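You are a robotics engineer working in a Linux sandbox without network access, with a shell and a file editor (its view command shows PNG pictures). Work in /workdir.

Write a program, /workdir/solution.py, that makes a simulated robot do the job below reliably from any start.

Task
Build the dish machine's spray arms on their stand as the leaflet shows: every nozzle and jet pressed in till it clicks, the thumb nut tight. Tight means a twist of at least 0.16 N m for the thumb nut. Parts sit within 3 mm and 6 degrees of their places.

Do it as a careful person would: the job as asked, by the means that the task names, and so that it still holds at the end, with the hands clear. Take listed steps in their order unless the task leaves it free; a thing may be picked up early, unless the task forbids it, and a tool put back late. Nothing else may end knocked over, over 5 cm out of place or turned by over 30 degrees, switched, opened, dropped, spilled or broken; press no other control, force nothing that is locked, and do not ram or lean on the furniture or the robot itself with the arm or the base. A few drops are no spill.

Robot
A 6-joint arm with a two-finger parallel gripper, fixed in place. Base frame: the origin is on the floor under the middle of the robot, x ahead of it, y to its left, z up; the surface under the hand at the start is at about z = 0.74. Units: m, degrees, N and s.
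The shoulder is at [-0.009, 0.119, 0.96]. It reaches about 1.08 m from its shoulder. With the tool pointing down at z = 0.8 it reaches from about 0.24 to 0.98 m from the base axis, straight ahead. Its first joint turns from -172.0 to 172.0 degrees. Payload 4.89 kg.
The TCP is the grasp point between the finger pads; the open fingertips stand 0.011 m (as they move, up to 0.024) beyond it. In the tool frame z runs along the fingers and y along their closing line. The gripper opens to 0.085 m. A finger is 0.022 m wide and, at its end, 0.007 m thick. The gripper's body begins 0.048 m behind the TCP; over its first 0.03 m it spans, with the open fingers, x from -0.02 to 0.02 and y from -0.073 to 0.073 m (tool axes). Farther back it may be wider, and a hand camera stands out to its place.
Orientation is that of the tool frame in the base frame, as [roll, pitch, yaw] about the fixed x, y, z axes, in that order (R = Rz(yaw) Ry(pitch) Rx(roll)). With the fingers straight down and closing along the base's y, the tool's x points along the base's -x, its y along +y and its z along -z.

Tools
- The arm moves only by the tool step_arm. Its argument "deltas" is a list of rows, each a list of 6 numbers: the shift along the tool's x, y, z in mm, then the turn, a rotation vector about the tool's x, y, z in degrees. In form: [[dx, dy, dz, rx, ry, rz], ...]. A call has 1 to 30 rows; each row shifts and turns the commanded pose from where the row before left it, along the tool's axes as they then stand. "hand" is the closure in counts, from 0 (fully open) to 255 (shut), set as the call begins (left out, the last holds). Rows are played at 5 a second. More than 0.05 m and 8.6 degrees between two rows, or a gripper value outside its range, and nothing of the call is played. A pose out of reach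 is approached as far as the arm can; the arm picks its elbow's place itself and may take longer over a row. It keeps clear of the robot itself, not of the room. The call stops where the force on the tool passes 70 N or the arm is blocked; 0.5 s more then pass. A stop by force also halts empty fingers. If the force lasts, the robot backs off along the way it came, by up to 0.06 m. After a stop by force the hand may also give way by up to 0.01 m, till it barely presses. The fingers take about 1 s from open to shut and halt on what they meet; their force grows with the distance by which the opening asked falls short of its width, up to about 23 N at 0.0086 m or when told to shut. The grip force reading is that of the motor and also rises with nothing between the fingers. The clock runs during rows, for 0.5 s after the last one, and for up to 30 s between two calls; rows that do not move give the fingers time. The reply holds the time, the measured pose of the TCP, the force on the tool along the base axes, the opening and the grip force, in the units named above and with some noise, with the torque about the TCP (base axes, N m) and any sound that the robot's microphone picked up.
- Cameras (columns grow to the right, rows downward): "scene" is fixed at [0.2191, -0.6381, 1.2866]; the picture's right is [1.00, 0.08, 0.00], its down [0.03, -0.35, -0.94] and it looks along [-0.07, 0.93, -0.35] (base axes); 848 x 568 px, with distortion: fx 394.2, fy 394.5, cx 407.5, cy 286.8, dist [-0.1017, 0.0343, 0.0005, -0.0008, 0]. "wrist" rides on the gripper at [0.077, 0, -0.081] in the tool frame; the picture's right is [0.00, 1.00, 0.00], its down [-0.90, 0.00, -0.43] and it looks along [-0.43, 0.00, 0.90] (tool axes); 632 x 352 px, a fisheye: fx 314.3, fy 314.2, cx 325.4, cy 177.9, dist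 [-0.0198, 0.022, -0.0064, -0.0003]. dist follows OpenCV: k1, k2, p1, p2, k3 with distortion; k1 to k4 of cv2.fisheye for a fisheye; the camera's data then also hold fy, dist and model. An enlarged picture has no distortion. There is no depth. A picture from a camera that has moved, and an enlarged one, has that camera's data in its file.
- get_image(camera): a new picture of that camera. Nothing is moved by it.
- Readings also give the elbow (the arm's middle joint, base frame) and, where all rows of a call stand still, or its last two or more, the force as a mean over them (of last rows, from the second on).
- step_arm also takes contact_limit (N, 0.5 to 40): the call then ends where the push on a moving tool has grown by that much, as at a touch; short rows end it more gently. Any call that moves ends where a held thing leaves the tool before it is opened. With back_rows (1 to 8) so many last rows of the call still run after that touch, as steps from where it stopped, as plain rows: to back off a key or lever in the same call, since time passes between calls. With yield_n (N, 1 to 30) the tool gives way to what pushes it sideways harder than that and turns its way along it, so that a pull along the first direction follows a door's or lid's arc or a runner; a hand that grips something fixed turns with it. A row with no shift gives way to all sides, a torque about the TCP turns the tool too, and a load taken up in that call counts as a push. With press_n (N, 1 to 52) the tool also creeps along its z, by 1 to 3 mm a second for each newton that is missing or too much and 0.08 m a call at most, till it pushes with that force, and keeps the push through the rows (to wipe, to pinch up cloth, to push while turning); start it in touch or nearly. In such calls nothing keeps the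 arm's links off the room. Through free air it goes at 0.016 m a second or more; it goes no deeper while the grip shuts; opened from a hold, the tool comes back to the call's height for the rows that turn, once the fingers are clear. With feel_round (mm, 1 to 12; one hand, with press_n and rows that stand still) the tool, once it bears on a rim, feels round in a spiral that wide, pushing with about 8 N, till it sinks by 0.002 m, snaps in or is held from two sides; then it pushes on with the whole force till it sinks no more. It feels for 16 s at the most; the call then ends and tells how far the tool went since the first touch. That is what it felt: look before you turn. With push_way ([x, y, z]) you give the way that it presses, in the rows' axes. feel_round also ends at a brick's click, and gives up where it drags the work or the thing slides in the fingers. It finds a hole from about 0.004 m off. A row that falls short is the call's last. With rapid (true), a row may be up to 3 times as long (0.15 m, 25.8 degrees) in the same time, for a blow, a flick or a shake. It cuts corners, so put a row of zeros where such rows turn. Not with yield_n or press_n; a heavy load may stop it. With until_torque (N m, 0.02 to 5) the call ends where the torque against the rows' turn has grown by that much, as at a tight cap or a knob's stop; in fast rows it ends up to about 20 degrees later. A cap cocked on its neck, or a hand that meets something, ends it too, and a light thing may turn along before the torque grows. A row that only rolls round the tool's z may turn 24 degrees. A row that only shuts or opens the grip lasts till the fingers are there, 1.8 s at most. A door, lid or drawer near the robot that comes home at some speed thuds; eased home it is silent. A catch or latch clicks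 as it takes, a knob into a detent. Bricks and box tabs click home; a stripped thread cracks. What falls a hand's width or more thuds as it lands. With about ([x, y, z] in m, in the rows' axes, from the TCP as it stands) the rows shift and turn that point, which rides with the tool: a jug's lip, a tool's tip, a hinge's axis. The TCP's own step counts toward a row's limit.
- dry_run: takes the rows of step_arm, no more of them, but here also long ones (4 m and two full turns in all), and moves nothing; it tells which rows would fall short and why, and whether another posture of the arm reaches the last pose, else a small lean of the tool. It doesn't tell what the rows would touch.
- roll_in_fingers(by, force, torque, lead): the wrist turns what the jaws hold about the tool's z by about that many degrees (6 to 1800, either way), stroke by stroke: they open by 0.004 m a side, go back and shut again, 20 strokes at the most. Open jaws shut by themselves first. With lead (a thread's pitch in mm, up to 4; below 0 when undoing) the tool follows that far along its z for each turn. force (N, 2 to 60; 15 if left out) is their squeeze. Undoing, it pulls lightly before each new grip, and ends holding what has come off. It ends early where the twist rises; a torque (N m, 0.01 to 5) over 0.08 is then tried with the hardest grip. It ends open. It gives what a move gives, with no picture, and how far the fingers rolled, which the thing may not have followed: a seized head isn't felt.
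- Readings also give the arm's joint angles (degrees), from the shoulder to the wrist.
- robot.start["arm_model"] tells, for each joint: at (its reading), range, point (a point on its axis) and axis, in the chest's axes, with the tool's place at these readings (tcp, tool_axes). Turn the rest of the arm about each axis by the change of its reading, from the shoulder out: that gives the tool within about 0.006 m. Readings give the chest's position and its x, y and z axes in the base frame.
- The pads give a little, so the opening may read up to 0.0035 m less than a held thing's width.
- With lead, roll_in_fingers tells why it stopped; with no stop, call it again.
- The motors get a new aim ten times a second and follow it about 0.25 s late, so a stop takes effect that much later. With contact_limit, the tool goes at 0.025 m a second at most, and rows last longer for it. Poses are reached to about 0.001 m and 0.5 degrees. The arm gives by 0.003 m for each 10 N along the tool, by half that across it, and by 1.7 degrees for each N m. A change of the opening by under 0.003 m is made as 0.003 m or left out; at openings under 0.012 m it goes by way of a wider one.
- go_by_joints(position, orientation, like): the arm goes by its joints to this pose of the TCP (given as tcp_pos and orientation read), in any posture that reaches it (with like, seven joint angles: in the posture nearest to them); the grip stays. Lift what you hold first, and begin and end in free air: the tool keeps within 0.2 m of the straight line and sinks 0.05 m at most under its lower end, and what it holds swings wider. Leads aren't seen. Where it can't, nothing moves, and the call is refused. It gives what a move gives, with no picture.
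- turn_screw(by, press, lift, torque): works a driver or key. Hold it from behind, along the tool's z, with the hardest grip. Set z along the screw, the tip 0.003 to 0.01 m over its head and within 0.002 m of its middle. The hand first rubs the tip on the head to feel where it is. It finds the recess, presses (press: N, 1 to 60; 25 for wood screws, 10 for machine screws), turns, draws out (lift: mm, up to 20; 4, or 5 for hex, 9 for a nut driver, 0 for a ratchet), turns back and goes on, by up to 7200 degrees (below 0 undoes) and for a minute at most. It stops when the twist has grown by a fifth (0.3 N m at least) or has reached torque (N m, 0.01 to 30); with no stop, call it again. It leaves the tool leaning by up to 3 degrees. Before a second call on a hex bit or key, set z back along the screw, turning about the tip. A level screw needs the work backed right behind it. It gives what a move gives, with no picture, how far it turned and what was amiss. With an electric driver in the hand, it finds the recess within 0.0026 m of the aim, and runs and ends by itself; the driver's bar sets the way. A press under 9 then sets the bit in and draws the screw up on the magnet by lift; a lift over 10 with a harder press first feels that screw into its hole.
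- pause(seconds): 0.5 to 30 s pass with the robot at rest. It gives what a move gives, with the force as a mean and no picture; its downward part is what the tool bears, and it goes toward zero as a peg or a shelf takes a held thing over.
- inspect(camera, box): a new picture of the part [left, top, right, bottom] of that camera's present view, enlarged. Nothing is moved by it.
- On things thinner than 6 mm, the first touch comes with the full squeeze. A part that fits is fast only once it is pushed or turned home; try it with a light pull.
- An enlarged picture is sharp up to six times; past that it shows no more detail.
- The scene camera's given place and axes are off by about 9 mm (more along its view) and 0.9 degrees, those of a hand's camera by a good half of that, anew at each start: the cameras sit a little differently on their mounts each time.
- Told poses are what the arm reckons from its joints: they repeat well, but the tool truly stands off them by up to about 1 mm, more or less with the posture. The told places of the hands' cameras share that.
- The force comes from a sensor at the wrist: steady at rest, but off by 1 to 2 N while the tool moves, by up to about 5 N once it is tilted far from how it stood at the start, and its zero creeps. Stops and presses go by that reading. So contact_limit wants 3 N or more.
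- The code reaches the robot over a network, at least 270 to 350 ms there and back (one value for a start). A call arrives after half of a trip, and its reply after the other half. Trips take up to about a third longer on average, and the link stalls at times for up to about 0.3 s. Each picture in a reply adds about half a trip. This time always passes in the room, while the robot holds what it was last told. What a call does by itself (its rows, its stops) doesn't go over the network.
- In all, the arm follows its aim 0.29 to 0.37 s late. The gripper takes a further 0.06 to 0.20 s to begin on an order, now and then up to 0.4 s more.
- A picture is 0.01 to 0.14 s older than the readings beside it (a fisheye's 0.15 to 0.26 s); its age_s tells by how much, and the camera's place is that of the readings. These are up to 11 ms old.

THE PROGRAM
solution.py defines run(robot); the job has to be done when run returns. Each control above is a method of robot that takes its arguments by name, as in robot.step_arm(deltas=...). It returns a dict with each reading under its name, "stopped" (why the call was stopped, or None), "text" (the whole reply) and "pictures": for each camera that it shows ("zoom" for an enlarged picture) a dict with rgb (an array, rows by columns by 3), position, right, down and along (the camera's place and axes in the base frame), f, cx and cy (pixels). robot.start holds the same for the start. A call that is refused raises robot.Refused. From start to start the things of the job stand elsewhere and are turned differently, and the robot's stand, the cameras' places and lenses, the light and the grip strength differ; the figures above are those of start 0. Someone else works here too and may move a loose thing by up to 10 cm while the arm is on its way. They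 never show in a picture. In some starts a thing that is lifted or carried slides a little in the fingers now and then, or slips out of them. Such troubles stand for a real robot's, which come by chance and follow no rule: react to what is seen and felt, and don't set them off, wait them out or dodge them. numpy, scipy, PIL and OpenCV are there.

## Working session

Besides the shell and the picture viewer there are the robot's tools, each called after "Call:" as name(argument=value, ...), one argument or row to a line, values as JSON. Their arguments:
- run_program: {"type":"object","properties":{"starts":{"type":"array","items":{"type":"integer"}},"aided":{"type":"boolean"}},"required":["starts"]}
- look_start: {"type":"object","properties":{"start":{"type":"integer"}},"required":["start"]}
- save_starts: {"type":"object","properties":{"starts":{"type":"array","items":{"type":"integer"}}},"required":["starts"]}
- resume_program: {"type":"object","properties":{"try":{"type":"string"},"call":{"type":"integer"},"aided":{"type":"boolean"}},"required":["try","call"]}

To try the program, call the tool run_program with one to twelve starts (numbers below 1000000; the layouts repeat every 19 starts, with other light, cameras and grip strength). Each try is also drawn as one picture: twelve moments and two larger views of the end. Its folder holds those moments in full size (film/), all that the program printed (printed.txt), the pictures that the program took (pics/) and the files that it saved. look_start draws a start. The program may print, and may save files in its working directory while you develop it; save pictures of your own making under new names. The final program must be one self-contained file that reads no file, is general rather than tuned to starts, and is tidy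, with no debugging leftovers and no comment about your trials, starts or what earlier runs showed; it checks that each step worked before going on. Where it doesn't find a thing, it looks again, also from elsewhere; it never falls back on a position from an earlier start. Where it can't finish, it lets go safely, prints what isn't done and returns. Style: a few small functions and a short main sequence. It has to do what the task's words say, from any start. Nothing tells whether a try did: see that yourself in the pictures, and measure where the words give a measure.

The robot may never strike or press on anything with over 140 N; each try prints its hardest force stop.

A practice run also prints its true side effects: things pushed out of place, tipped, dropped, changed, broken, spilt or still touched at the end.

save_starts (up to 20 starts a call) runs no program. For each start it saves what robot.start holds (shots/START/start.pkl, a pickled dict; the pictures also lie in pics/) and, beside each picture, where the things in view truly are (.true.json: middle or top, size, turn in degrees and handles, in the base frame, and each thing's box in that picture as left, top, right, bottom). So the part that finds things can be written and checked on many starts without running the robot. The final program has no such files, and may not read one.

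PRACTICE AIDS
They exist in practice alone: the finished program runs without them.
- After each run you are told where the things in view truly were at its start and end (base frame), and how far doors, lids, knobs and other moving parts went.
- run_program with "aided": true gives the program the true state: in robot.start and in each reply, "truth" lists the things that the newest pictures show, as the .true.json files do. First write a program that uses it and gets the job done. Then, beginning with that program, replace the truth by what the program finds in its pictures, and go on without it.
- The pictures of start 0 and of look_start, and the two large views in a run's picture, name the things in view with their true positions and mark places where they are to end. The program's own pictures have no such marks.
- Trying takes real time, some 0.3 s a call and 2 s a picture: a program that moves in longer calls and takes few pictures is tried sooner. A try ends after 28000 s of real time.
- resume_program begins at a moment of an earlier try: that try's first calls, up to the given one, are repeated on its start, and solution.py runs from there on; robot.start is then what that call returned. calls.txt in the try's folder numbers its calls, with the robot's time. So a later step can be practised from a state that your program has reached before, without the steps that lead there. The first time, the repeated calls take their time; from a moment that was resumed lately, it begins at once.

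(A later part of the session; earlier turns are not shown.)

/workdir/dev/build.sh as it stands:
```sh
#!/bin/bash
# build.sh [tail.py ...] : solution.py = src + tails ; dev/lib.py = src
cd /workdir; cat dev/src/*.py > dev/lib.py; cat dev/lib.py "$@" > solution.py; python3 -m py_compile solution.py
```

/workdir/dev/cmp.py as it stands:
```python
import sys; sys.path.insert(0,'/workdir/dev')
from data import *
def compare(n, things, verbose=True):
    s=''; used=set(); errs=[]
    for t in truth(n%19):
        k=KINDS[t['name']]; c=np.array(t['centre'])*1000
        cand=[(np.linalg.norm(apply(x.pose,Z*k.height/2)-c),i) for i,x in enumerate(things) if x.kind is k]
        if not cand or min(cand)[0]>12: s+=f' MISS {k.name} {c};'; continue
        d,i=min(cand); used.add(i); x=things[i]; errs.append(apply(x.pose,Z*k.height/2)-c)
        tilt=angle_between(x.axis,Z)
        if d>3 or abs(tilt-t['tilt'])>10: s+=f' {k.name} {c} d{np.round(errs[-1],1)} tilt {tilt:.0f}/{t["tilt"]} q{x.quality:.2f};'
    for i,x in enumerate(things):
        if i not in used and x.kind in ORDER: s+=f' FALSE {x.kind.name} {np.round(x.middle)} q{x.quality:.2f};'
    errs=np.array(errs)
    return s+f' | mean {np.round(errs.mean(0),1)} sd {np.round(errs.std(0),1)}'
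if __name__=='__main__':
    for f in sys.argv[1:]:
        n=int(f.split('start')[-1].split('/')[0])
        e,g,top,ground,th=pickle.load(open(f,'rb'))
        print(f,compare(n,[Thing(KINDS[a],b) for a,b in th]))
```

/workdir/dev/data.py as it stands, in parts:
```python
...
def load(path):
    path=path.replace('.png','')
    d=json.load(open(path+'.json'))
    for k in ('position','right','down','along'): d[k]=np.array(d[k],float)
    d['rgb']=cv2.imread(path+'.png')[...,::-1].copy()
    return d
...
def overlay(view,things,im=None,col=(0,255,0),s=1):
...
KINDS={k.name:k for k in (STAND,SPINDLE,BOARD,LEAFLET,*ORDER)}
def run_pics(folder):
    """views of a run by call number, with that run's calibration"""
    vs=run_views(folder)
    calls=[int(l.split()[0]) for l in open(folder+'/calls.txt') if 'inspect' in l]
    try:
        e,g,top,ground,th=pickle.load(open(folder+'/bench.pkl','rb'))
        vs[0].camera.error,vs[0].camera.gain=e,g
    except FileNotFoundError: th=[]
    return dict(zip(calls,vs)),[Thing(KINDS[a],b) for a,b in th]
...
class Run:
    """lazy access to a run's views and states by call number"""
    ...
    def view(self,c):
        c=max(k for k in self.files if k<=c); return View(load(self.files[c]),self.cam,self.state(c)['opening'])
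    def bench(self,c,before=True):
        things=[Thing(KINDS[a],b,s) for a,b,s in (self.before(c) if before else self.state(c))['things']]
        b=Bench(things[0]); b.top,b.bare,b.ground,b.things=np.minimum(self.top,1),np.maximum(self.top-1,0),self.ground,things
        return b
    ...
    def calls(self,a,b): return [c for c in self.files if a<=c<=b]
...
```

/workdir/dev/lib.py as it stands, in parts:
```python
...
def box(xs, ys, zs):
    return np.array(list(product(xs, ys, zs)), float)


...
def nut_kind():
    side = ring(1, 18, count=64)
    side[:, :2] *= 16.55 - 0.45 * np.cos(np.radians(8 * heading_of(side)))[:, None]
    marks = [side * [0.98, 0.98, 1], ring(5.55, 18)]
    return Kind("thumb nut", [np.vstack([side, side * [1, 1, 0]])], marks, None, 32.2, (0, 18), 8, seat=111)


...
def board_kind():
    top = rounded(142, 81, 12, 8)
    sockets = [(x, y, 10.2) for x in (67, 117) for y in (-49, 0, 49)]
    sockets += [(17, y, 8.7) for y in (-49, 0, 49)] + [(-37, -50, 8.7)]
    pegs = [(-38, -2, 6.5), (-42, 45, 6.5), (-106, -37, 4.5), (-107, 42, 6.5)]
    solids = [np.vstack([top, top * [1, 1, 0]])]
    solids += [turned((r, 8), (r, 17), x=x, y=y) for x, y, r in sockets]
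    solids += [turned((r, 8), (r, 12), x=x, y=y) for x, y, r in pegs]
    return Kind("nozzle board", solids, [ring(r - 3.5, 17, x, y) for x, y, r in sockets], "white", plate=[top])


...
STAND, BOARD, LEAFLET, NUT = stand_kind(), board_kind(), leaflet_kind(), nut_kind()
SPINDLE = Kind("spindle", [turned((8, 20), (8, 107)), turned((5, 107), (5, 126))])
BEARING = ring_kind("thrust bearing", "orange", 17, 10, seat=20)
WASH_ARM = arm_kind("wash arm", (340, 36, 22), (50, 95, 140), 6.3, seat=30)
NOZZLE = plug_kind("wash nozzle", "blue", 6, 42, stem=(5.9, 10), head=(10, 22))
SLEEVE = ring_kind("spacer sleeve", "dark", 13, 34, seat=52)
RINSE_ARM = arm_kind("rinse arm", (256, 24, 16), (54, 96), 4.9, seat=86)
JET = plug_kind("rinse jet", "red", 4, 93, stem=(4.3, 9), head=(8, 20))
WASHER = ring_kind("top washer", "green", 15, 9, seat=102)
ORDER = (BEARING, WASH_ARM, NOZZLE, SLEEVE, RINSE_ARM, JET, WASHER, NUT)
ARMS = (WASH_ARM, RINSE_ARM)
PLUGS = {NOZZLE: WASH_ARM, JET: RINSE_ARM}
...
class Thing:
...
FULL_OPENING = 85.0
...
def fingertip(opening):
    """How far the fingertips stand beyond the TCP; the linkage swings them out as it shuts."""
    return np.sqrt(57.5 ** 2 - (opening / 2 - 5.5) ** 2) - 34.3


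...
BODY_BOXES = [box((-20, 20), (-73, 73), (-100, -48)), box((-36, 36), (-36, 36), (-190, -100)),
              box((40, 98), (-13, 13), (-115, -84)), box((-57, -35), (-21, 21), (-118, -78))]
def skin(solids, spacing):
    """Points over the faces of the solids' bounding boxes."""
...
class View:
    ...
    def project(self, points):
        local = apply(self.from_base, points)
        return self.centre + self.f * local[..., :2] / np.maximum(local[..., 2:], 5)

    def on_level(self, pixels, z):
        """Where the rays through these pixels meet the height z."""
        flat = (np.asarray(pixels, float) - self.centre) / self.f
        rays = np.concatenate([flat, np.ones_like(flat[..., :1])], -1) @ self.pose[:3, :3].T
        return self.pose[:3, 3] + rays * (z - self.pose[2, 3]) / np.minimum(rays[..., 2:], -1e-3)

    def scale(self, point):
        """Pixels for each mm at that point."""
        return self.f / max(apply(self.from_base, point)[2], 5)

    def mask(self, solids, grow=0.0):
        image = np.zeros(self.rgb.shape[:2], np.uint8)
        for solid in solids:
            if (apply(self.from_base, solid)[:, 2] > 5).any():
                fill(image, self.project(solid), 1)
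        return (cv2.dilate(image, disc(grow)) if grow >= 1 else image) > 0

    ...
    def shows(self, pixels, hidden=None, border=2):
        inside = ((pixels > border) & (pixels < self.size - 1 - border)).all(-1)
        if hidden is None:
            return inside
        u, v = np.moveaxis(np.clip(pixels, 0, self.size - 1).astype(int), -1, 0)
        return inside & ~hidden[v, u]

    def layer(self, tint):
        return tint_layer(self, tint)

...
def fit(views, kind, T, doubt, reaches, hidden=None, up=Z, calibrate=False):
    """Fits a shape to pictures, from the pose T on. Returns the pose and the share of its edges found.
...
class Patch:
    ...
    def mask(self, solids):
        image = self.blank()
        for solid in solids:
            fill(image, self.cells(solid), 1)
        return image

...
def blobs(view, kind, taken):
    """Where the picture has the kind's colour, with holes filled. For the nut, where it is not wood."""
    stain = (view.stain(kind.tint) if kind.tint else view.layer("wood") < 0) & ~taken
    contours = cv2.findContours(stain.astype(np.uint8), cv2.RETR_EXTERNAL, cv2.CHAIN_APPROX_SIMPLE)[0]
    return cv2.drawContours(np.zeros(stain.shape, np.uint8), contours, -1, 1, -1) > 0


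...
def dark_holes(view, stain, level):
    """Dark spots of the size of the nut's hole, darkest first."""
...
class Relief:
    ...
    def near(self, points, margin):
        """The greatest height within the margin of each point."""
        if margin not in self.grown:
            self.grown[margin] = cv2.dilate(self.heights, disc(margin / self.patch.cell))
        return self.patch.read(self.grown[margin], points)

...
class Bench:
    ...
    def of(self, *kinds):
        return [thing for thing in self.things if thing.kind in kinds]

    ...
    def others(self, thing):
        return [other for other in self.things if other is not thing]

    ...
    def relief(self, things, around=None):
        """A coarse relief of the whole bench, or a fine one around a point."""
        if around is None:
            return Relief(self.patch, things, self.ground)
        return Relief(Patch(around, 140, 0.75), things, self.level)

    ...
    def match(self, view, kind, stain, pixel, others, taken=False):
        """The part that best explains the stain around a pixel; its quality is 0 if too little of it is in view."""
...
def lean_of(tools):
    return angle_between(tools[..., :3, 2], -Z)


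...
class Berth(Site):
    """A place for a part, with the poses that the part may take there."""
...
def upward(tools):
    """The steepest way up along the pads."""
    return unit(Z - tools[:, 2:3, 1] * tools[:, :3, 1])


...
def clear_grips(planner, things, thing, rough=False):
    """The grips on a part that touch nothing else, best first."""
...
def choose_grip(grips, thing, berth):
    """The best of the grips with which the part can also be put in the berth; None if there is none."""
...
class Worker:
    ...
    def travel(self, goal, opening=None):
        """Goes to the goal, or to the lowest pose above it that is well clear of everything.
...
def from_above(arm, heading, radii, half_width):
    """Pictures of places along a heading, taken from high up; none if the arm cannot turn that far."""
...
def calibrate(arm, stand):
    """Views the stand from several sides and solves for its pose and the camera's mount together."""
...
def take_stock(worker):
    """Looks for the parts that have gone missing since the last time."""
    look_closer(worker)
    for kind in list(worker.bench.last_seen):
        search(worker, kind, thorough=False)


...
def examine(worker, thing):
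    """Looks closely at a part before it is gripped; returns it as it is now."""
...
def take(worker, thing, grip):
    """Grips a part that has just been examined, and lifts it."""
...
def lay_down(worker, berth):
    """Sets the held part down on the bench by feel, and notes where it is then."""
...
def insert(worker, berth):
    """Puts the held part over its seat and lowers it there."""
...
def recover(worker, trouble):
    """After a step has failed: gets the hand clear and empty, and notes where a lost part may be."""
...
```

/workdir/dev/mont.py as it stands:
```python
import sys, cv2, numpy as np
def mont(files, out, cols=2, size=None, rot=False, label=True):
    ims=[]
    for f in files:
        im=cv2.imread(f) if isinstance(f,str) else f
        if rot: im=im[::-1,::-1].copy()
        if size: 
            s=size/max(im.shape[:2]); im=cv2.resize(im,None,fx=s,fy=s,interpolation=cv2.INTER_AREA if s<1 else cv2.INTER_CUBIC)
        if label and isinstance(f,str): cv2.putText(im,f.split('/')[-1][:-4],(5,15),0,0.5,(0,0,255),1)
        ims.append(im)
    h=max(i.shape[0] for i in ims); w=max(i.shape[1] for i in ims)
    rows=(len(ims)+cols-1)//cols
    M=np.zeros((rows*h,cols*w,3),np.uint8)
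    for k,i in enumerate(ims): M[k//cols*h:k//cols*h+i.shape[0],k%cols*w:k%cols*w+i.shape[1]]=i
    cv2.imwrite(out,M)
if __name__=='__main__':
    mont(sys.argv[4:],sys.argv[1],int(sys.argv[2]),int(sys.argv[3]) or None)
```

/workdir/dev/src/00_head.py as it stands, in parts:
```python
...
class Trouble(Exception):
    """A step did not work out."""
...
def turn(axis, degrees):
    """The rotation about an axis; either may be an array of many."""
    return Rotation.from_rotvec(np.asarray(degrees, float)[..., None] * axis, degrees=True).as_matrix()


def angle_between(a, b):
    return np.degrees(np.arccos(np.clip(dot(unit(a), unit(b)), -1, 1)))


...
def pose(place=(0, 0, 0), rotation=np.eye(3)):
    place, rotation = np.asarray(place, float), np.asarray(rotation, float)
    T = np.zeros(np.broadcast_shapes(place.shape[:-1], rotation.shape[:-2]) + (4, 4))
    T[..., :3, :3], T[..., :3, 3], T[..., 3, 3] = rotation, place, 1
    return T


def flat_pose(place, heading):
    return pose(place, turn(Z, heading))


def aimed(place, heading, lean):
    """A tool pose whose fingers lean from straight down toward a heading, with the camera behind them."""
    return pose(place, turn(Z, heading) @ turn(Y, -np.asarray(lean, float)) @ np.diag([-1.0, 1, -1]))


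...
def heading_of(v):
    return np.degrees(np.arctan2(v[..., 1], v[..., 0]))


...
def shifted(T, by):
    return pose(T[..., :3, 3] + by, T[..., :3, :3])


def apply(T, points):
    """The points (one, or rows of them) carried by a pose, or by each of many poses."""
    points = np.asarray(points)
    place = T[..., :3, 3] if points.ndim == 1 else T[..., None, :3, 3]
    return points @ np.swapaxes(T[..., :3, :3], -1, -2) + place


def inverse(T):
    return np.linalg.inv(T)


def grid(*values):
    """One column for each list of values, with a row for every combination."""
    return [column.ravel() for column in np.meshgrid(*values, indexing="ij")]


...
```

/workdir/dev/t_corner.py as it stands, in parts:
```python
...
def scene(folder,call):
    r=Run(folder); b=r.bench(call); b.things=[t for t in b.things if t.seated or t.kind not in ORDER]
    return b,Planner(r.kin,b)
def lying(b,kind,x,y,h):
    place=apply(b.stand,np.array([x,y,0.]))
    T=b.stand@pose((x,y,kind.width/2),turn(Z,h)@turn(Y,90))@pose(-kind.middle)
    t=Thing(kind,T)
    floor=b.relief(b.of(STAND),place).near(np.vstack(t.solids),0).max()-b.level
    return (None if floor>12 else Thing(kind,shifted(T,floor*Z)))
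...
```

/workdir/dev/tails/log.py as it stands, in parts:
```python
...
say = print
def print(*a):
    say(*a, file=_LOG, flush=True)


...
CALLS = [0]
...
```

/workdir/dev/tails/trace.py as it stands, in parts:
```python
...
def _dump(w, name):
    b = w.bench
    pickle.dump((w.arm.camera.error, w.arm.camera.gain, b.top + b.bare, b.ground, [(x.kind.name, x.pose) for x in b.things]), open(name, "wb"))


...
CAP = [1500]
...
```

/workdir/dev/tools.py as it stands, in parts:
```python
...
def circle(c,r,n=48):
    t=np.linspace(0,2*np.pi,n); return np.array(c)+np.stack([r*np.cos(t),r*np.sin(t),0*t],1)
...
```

```bash
cd /workdir && cat > /tmp/c2.py <<'EOF'
import sys,time; sys.path.insert(0,'/workdir/dev')
from t_corner import *
b,pl=scene('031_start3',828)
def rough_grips(thing,width):
    heading, roll, lean, shift = grid(heading_of(thing.axis) + np.arange(3.75, 360, 7.5), ROLLS, np.arange(-67.5, 68, 7.5), (-6, 0, 6))
    tools = pose(thing.centre, turn(Z, heading) @ turn(X, roll)) @ aimed((0, 0, 0), 0, lean)
    tools = shifted(tools, shift[:, None] * np.cross(tools[:, :3, 1], upward(tools)) - thing.kind.width/2 * upward(tools))
    return tools[lean_of(tools) < 69] @ pose(-fingertip(width) * Z)
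lib.rough_grips=rough_grips
def cov(pts):
    out=''
    for x,y in pts:
        s=''
        for h in (0,45,90):
            t=lying(b,JET,x,y,h)
            if t is None: s+=' '; continue
            g=clear_grips(pl,b.things+[t],t,True)
            s+='r' if g else '.'
        out+=f'({x},{y}){s} '
    print(out,flush=True)
pts=[(-25,-45),(-25,-60),(-25,-75),(-25,-90),(-33,-51),(-35,-35),(-45,-31),(-60,-31),(-75,-31)]
for ROLLS,half in (((-10,0,10),73),((-20,-10,0,10,20),73),((-20,-10,0,10,20),64)):
    lib.BODY_SKIN=skin([box((-20, 20), (-half, half), (-100, -48))]+BODY_BOXES[1:],13)
    t0=time.time(); cov(pts); print(ROLLS,half,time.time()-t0)
EOF
timeout 550 python3 /tmp/c2.py
```

```text
(-25,-45)... (-25,-60)... (-25,-75)rr. (-25,-90)rrr (-33,-51)... (-35,-35)... (-45,-31)... (-60,-31)... (-75,-31)... 
(-10, 0, 10) 73 29.184288501739502
(-25,-45)... (-25,-60)... (-25,-75)rr. (-25,-90)rrr (-33,-51)... (-35,-35)... (-45,-31)... (-60,-31)... (-75,-31)... 
(-20, -10, 0, 10, 20) 73 45.76008725166321
(-25,-45)... (-25,-60)... (-25,-75)rr. (-25,-90)rrr (-33,-51)rr. (-35,-35)... (-45,-31)... (-60,-31)... (-75,-31)... 
(-20, -10, 0, 10, 20) 64 45.28377914428711
```

```bash
cd /workdir && cat dev/t_survey.py; cat > /tmp/n1.py <<'EOF'
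import sys,time; sys.path.insert(0,'/workdir/dev')
from data import *
r=Run('031_start6')
for c in r.calls(1176,1216):
    v=r.view(c); b=r.bench(1177); b.things=[t for t in b.things if t.kind is not NUT]
    alike=b.of(STAND,SPINDLE,*ORDER)
    taken=v.hand|v.mask([s for t in alike+b.of(LEAFLET) for s in t.solids],2*v.scale(v.on_level(v.size/2,b.level)))
    stain=blobs(v,NUT,taken)
    true=np.array([613,-465,770.])
    if not v.shows(v.project(true)): continue
    out=[]
    for i,px in enumerate(dark_holes(v,stain,b.level)):
        f=b.match(v,NUT,stain,px,b.things)
        if f.quality>0.3: out.append(f'#{i} {f.middle} q{f.quality:.2f}')
    print(c,'scale %.1f'%v.scale(true),out)
EOF
python3 /tmp/n1.py; grep -i "nut" runs/031_start6/*.txt | grep -v "^runs/031_start6/trace" | tail -3 | cut -c1-400
```

```text
import sys; sys.path.insert(0,'/workdir/dev')
from data import *
from cmp import compare
import time
def dataset(n):
    folder=glob.glob(f'/workdir/runs/02[34]_start{n}')[0]
    vs,th=run_pics(folder)
    sweep_at=int(re.search(r'\[(\d+)\] sweep',open(folder+'/printed.txt').read()).group(1))
    calls=sorted(vs)
    cal=[vs[c] for c in calls if c<=sweep_at][-6:]
    rest=[vs[c] for c in calls if c>sweep_at]
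    high=[v for v in rest if abs(v.tool[2,3]-1140)<3]
    close=[v for v in rest if v not in high]
    return th,cal,high,close
def replay(n,log=False):
    th,cal,high,close=dataset(n)
    b=Bench(th[0]); b.things[1:]=[Thing(SPINDLE,th[0].pose)]
    b.chart(cal+high)
    for v in cal+high: 
        b.update(v)
    far=compare(n,b.things)
    for v in close: b.update(v)
    return b,far,compare(n,b.things)
if __name__=='__main__':
    from multiprocessing import Pool
    def one(n):
        t=time.process_time(); b,far,near=replay(n)
        return f'{n} far:{far.split("|")[0]}\n   near:{near} cpu {time.process_time()-t:.0f}'
    with Pool(2) as p:
        for s in p.imap(one,[int(a) for a in sys.argv[1:]] or range(19,38)): print(s,flush=True)
1176 scale 1.8 ['#0 [ 613.9 -454.3  749.4] q0.33']
1178 scale 1.7 ['#0 [ 661.3 -452.6  749.5] q0.35', '#1 [ 707.5 -450.6  749.6] q0.35', '#2 [ 711.5 -546.8  749.5] q0.37', '#3 [ 709.4 -498.8  749.5] q0.32', '#4 [ 665.2 -548.8  749.5] q0.35', '#5 [ 663.2 -500.7  749.5] q0.36', '#7 [ 614.3 -454.4  749.5] q0.34']
1180 scale 1.7 ['#0 [ 661.9 -453.   749.5] q0.36', '#1 [ 663.9 -501.   749.6] q0.35', '#2 [ 711.9 -547.2  749.5] q0.37', '#3 [ 665.8 -549.2  749.5] q0.35']
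1182 scale 1.7 ['#0 [ 620.2 -526.   757.6] q0.37', '#2 [ 661.9 -452.8  749.5] q0.36', '#3 [ 702.8 -445.3  757.5] q0.35', '#5 [ 660.1 -493.7  757.5] q0.35', '#6 [ 562.5 -542.5  757.4] q0.31', '#7 [ 704.7 -491.9  757.6] q0.35']
1188 scale 0.8 ['#3 [ 620.7 -526.4  757.5] q0.49']
1189 scale 1.2 ['#0 [ 620.4 -526.6  757.5] q0.51', '#2 [ 661.2 -453.4  749.5] q0.38', '#3 [ 663.2 -501.1  749.5] q0.41', '#4 [ 702.9 -495.4  757.5] q0.36', '#5 [ 613.  -454.8  749.4] q0.33', '#6 [ 665.1 -549.2  749.5] q0.38', '#7 [ 700.9 -448.4  757.5] q0.37']
1191 scale 0.9 ['#0 [ 619.2 -527.   757.6] q0.52', '#3 [ 660.3 -453.1  749.5] q0.47', '#6 [ 624.4 -512.6  749.5] q0.33', '#7 [ 658.1 -494.3  757.5] q0.38']
1200 scale 3.2 ['#3 [ 619.4 -526.   757.5] q0.66']
1202 scale 3.5 []
1204 scale 3.3 []
1206 scale 3.0 ['#0 [ 564.  -553.5  749.3] q0.36', '#2 [ 617.8 -551.4  749.3] q0.36', '#3 [ 614.1 -512.5  757.4] q0.35']
1208 scale 3.2 []
1210 scale 3.2 []
1212 scale 3.7 ['#0 [ 564.2 -552.7  749.4] q0.31', '#2 [ 661.  -453.5  749.4] q0.30', '#7 [ 619.  -526.2  757.5] q0.44']
```

```bash
cd /workdir && cat > /tmp/n2.py <<'EOF'
import sys,time; sys.path.insert(0,'/workdir/dev')
from data import *
r=Run('031_start6')
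ims=[]
for c in r.calls(1176,1216):
    v=r.view(c); b=r.bench(1177); b.things=[t for t in b.things if t.kind is not NUT]
    true=np.array([619.5,-526,766.])
    if not v.shows(v.project(true)) or v.scale(true)<1.5: continue
    alike=b.of(STAND,SPINDLE,*ORDER)
    taken=v.hand|v.mask([s for t in alike+b.of(LEAFLET) for s in t.solids],2*v.scale(v.on_level(v.size/2,b.level)))
    stain=blobs(v,NUT,taken)
    size = 5 * v.scale(v.on_level(v.size / 2, b.level))
    shade = v.layer("log")[..., 1]
    depth = (cv2.GaussianBlur(shade, (0, 0), 1.6 * size) - cv2.GaussianBlur(shade, (0, 0), 0.5 * size))
    px=v.project(true); u,w=px.astype(int); k=int(size*1.5)
    win=depth[max(w-k,0):w+k,max(u-k,0):u+k]; i=np.unravel_index(win.argmax(),win.shape); px=np.array([max(u-k,0)+i[1],max(w-k,0)+i[0]])
    out=[]; th=[]
    for floor in (8,12,17):
        g=pose(v.on_level(px,b.level+floor+18)-18*Z)
        for tilt in (1,12):
            T,s=fit([v],NUT,g,(4,0.5,tilt,15),(4,2,1.2),[v.hand]); out.append(f'f{floor} t{tilt}: q{s:.2f} tilt {angle_between(T[:3,2],Z):.0f}')
            if floor==12 and tilt==12: th=[Thing(NUT,T)]
    print(c,'scale %.1f contrast %.2f'%(v.scale(true),win.max()),' | '.join(out))
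    im=overlay(v,th); h=int(45*v.scale(true)); ims.append(cv2.getRectSubPix(im,(2*h,2*h),tuple(map(float,px))))
mont(ims,'v/nut_t.png',6,280)
EOF
python3 /tmp/n2.py
```

```text
1176 scale 1.8 contrast 0.31 f8 t1: q0.44 tilt 1 | f8 t12: q0.61 tilt 26 | f12 t1: q0.42 tilt 1 | f12 t12: q0.62 tilt 26 | f17 t1: q0.41 tilt 0 | f17 t12: q0.42 tilt 4
1178 scale 1.6 contrast 0.57 f8 t1: q0.24 tilt 1 | f8 t12: q0.91 tilt 33 | f12 t1: q0.25 tilt 1 | f12 t12: q0.95 tilt 34 | f17 t1: q0.26 tilt 1 | f17 t12: q0.93 tilt 34
1180 scale 1.6 contrast 0.58 f8 t1: q0.27 tilt 1 | f8 t12: q0.79 tilt 32 | f12 t1: q0.27 tilt 1 | f12 t12: q0.76 tilt 31 | f17 t1: q0.29 tilt 1 | f17 t12: q0.63 tilt 28
1200 scale 3.2 contrast 0.40 f8 t1: q0.66 tilt 1 | f8 t12: q0.74 tilt 8 | f12 t1: q0.67 tilt 1 | f12 t12: q0.63 tilt 7 | f17 t1: q0.57 tilt 1 | f17 t12: q0.60 tilt 13
1202 scale 3.6 contrast 0.40 f8 t1: q0.16 tilt 0 | f8 t12: q0.21 tilt 13 | f12 t1: q0.18 tilt 1 | f12 t12: q0.27 tilt 17 | f17 t1: q0.24 tilt 0 | f17 t12: q0.25 tilt 15
1204 scale 3.6 contrast 0.22 f8 t1: q0.29 tilt 0 | f8 t12: q0.88 tilt 31 | f12 t1: q0.32 tilt 0 | f12 t12: q0.64 tilt 30 | f17 t1: q0.25 tilt 0 | f17 t12: q0.59 tilt 30
1206 scale 3.6 contrast 0.30 f8 t1: q0.19 tilt 1 | f8 t12: q0.30 tilt 19 | f12 t1: q0.20 tilt 1 | f12 t12: q0.31 tilt 20 | f17 t1: q0.10 tilt 1 | f17 t12: q0.33 tilt 21
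1208 scale 3.6 contrast 0.19 f8 t1: q0.30 tilt 0 | f8 t12: q0.86 tilt 32 | f12 t1: q0.26 tilt 0 | f12 t12: q0.87 tilt 32 | f17 t1: q0.16 tilt 0 | f17 t12: q0.50 tilt 30
1210 scale 3.6 contrast 0.33 f8 t1: q0.14 tilt 0 | f8 t12: q0.12 tilt 11 | f12 t1: q0.15 tilt 1 | f12 t12: q0.20 tilt 12 | f17 t1: q0.22 tilt 0 | f17 t12: q0.18 tilt 11
1212 scale 3.6 contrast 0.34 f8 t1: q0.44 tilt 0 | f8 t12: q0.43 tilt 3 | f12 t1: q0.39 tilt 0 | f12 t12: q0.39 tilt 4 | f17 t1: q0.40 tilt 0 | f17 t12: q0.39 tilt 14
```

View /workdir/v/nut_t.png

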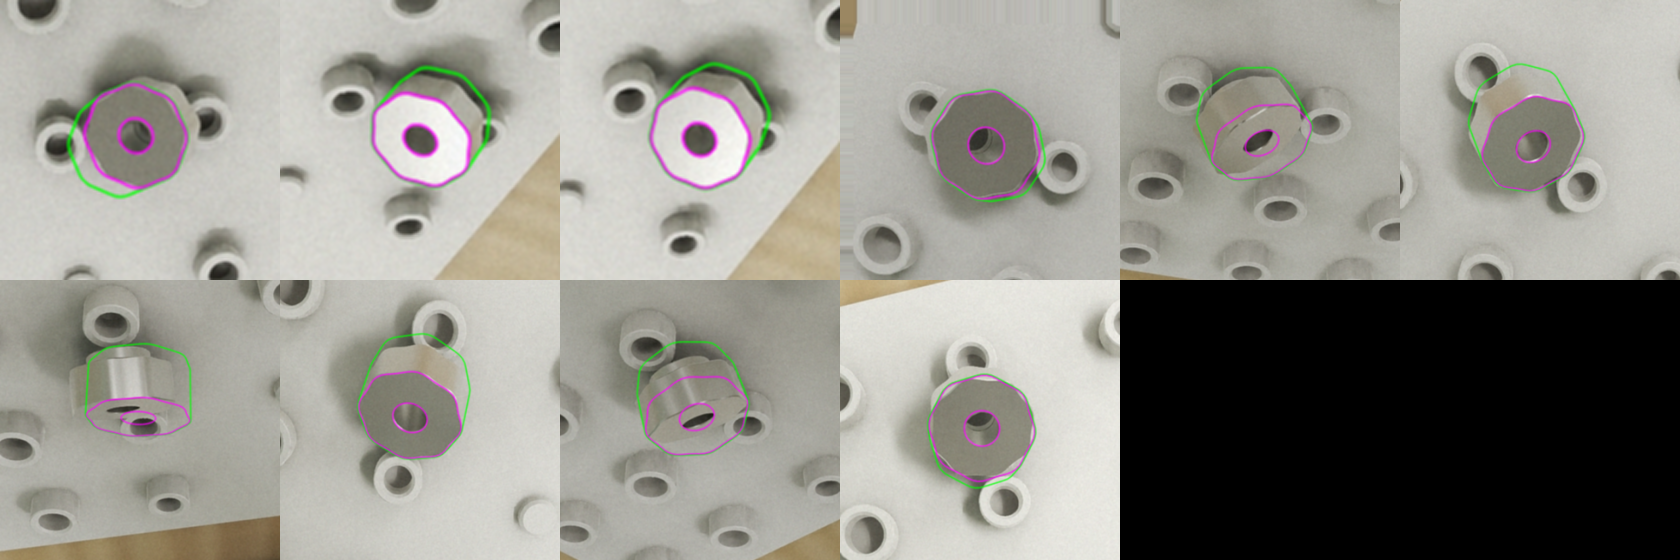

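```bash
cd /workdir && cat > /tmp/l1.py <<'EOF'
import sys; sys.path.insert(0,'/workdir/dev')
from data import *
import matplotlib; matplotlib.use('Agg')
import matplotlib.pyplot as plt
fig,ax=plt.subplots(1,1,figsize=(15,9))
col={'thrust bearing':'orange','wash nozzle':'b','rinse jet':'r','top washer':'g','spacer sleeve':'k','thumb nut':'m'}
for n in range(19,38):
    folder=glob.glob(f'/workdir/runs/02[34]_start{n}')[0]
    e,g,top,ground,th=pickle.load(open(folder+'/bench.pkl','rb'))
    th=[Thing(KINDS[a],b) for a,b in th]
    S=th[0].pose
    if S[:3,1]@S[:3,3]<0: S=S@flat_pose((0,0,0),180)
    I=inverse(S); out=[]
    for t in th:
        if t.kind.name in col:
            p=apply(I,t.middle); ax.plot(*p[:2],'o',color=col[t.kind.name],ms=7 if t.kind is NUT else 4); 
            if t.kind is NUT: ax.text(*p[:2],str(n%19))
            if t.kind not in PLUGS: out.append(f'{t.kind.name.split()[1]} z{t.bottom-S[2,3]:.0f} t{angle_between(t.axis,Z):.0f}')
        elif t.kind in (STAND,BOARD,LEAFLET,*ARMS):
            for s in t.kind.plate:
                q=apply(I@t.pose,s)[:,:2].astype(np.float32); h=cv2.convexHull(q)[:,0]; h=np.vstack([h,h[:1]])
                ax.plot(*h.T,lw=0.5,color={'stand':'k','nozzle board':'c','leaflet':'y','wash arm':'b','rinse arm':'r'}[t.kind.name])
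    print(n%19,sorted(out))
ax.set_aspect('equal'); fig.tight_layout(); fig.savefig('v/layouts.png',dpi=100)
EOF
python3 /tmp/l1.py
```

```text
Traceback (most recent call last):
  File "/tmp/l1.py", line 3, in <module>
    import matplotlib; matplotlib.use('Agg')
    ^^^^^^^^^^^^^^^^^
ModuleNotFoundError: No module named 'matplotlib'
```

```bash
cd /workdir && cat > /tmp/l1.py <<'EOF'
import sys; sys.path.insert(0,'/workdir/dev')
from data import *
im=np.full((1000,1600,3),255,np.uint8)
def px(p): return (np.asarray(p)[...,:2]*[1.3,-1.3]+[800,560]).astype(np.int32)
col={'thrust bearing':(0,140,255),'wash nozzle':(255,0,0),'rinse jet':(0,0,255),'top washer':(0,160,0),'spacer sleeve':(0,0,0),'thumb nut':(255,0,255)}
for n in range(19,38):
    folder=glob.glob(f'/workdir/runs/02[34]_start{n}')[0]
    e,g,top,ground,th=pickle.load(open(folder+'/bench.pkl','rb'))
    th=[Thing(KINDS[a],b) for a,b in th]
    S=th[0].pose
    if S[:3,1]@S[:3,3]<0: S=S@flat_pose((0,0,0),180)
    I=inverse(S); out=[]
    for t in th:
        if t.kind.name in col:
            p=apply(I,t.middle); cv2.circle(im,tuple(map(int,px(p))),8 if t.kind is NUT else 4,col[t.kind.name],-1)
            if t.kind is NUT: cv2.putText(im,str(n%19),tuple(map(int,px(p)+8)),0,0.5,(0,0,0))
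            if t.kind not in PLUGS: out.append(f'{t.kind.name.split()[1]} z{t.bottom-S[2,3]:.0f} t{angle_between(t.axis,Z):.0f}')
        elif t.kind in (STAND,BOARD,LEAFLET,*ARMS):
            for s in t.kind.plate:
                cv2.polylines(im,[cv2.convexHull(px(apply(I@t.pose,s)))],True,{'stand':(0,0,0),'nozzle board':(220,220,120),'leaflet':(0,200,200),'wash arm':(255,190,190),'rinse arm':(190,190,255)}[t.kind.name])
    print(n%19,sorted(out))
cv2.imwrite('v/layouts.png',im)
EOF
python3 /tmp/l1.py
```

```text
0 ['bearing z-2 t8', 'nut z-0 t1', 'washer z-1 t7']
1 ['bearing z-1 t5', 'nut z-0 t0', 'sleeve z-1 t7', 'washer z-1 t4']
2 ['nut z7 t1']
3 ['nut z-0 t1', 'washer z-1 t4']
4 ['bearing z2 t11', 'nut z-0 t2', 'sleeve z-0 t1', 'washer z-2 t6']
5 ['bearing z-1 t4', 'nut z0 t0', 'sleeve z-0 t1', 'washer z-2 t7']
6 ['bearing z-1 t4', 'nut z-0 t1', 'sleeve z0 t1', 'washer z-5 t22']
7 ['nut z-0 t1', 'sleeve z-1 t6', 'washer z-3 t10']
8 ['bearing z-2 t5', 'nut z-0 t0', 'nut z-0 t1', 'washer z-2 t7']
9 ['bearing z-1 t4', 'nut z-1 t1', 'sleeve z-1 t5', 'sleeve z-1 t87', 'sleeve z-1 t92', 'washer z-2 t6']
10 ['bearing z-1 t4', 'nut z-0 t1', 'sleeve z-1 t5', 'washer z-1 t7']
11 ['bearing z-2 t11', 'nut z-0 t0', 'sleeve z-2 t8', 'washer z-3 t16']
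12 ['bearing z-1 t4', 'nut z-0 t1', 'sleeve z-1 t6', 'washer z-1 t2']
13 ['bearing z-1 t3', 'nut z-0 t2', 'washer z-1 t4']
14 ['bearing z5 t3', 'nut z-0 t2', 'sleeve z-0 t1', 'washer z-1 t4']
15 ['nut z7 t0', 'washer z-1 t5']
16 ['bearing z-2 t5', 'nut z0 t1', 'sleeve z0 t1', 'washer z-1 t4']
17 ['nut z-1 t0', 'sleeve z-0 t1', 'washer z6 t6']
18 ['bearing z-2 t4', 'nut z-0 t0', 'washer z-1 t4']
```

View /workdir/v/layouts.png

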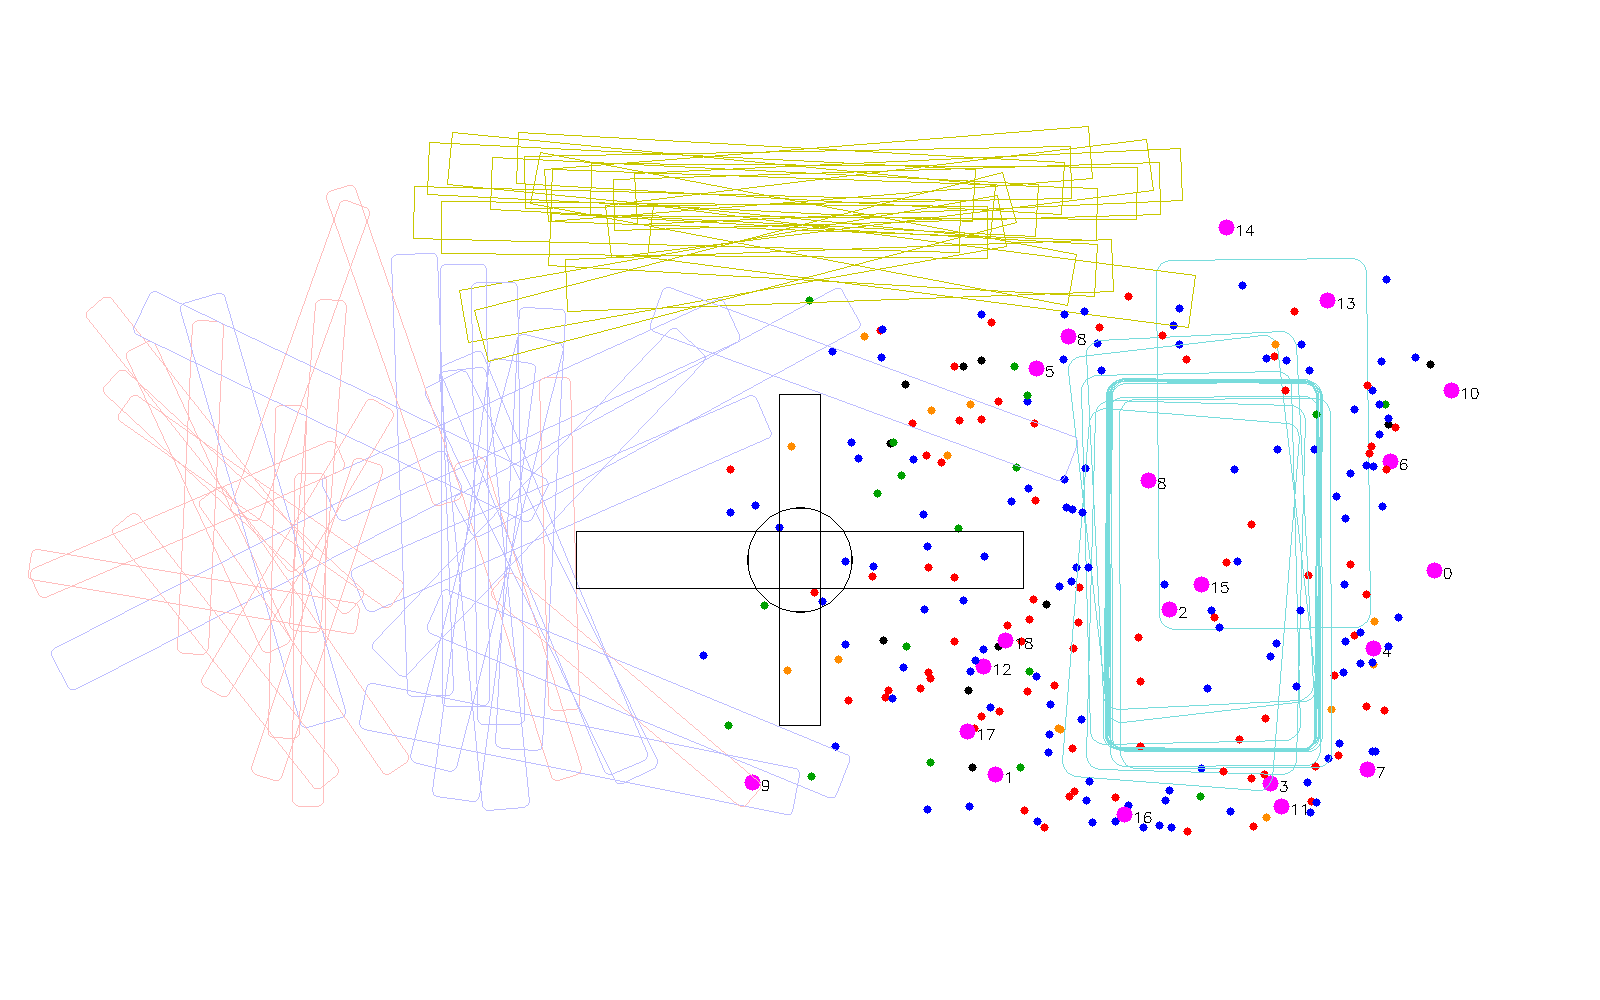

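```bash
cd /workdir
cat > dev/tails/scramble.py <<'EOF'


SCRAMBLE = dict(kinds=(NUT, SLEEVE), then="looks")
CAP[0] = 2200


def _spot(worker, thing, rng):
    bench = worker.bench
    board = bench.of(BOARD)[0]
    for _ in range(500):
        c = rng.random()
        if c < 0.45:
            p = apply(bench.stand, np.array([rng.uniform(-135, 135), rng.uniform(-34, 34), 0]))
        elif c < 0.75:
            p = apply(bench.stand, np.array([rng.uniform(-28, 28), rng.uniform(-95, 95), 0]))
        else:
            p = apply(board.pose, np.array([rng.uniform(-150, 150), rng.uniform(-90, 90), 0]))
        under = bench.relief(bench.others(thing), p)
        r = thing.kind.width / 2
        if under.near(p, r + 4) < bench.level + 17.5 and bench.relief(bench.loose(*ORDER)).near(p, r + 12) < bench.level + 1:
            yield np.r_[p[:2], under.near(p, r)]


def _put(worker, kind, rng):
    bench, arm = worker.bench, worker.arm
    loose = [t for t in bench.loose(kind) if not getattr(t, "put", False)]
    thing = examine(worker, loose[int(rng.integers(len(loose)))])
    grips = clear_grips(worker.planner, bench.things, thing)
    for spot in islice(_spot(worker, thing, rng), 25):
        rest = pose(Z * kind.width / 2, turn(Y, 90) @ turn(Z, [0, 180])) if thing.lies else pose(kind.middle)[None]
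        poses = shifted(flat_pose((0, 0, 0), np.arange(0, 360, 20))[:, None] @ rest @ pose(-kind.middle), spot).reshape(-1, 4, 4)
        berth = Berth(worker.planner, bench.others(thing), kind, poses, short=(6, 12))
        grip = choose_grip(grips, thing, berth)
        if grip:
            take(worker, thing, grip)
            lay_down(worker, berth)
            bench.things[-1].put = True
            say(f"put {kind.name} at stand {apply(inverse(bench.stand), spot)} base {spot}")
            print(f"[{CALLS[0]}] PUT {kind.name} at stand {apply(inverse(bench.stand), spot)} base {spot}")
            return spot


_survey0 = survey


def survey(worker):
    rng = np.random.default_rng(int(worker.arm.robot.start["pictures"]["wrist"]["rgb"].sum()))
    start = worker.arm.pose
    _survey0(worker)
    spots = []
    for kind in SCRAMBLE["kinds"]:
        try:
            spots.append(_put(worker, kind, rng))
        except Trouble as trouble:
            recover(worker, trouble)
            take_stock(worker)
    worker.travel(start, FULL_OPENING)
    print(f"[{CALLS[0]}] SCRAMBLED")
    if SCRAMBLE["then"] == "looks":
        calibrate(worker.arm, Thing(STAND, worker.bench.stand.copy()))
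        for heading in heading_of(worker.bench.stand[:3, 3]) + np.arange(-1, 2) * 26:
            from_above(worker.arm, heading, (520, 860), 290)
        for spot in spots:
            if spot is not None:
                print(f"[{CALLS[0]}] LOOKS {spot}")
                for args in ((330, 190, 15), (330, 190, 40), (280, 150, 30), (240, 110, 25), (220, 90, 45), (220, 90, 10), (220, 90, 45), (220, 90, 22)):
                    with suppress(Trouble):
                        worker.view(spot + 10 * Z, *args)
        _dump(worker, "bench.pkl")
        raise Trouble("the pictures are taken")
    worker.bench = None
    worker.arm.camera.error = np.eye(4)
    _survey0(worker)
EOF
dev/build.sh dev/tails/log.py dev/tails/trace.py dev/tails/scramble.py
```

```text
(no output)
```

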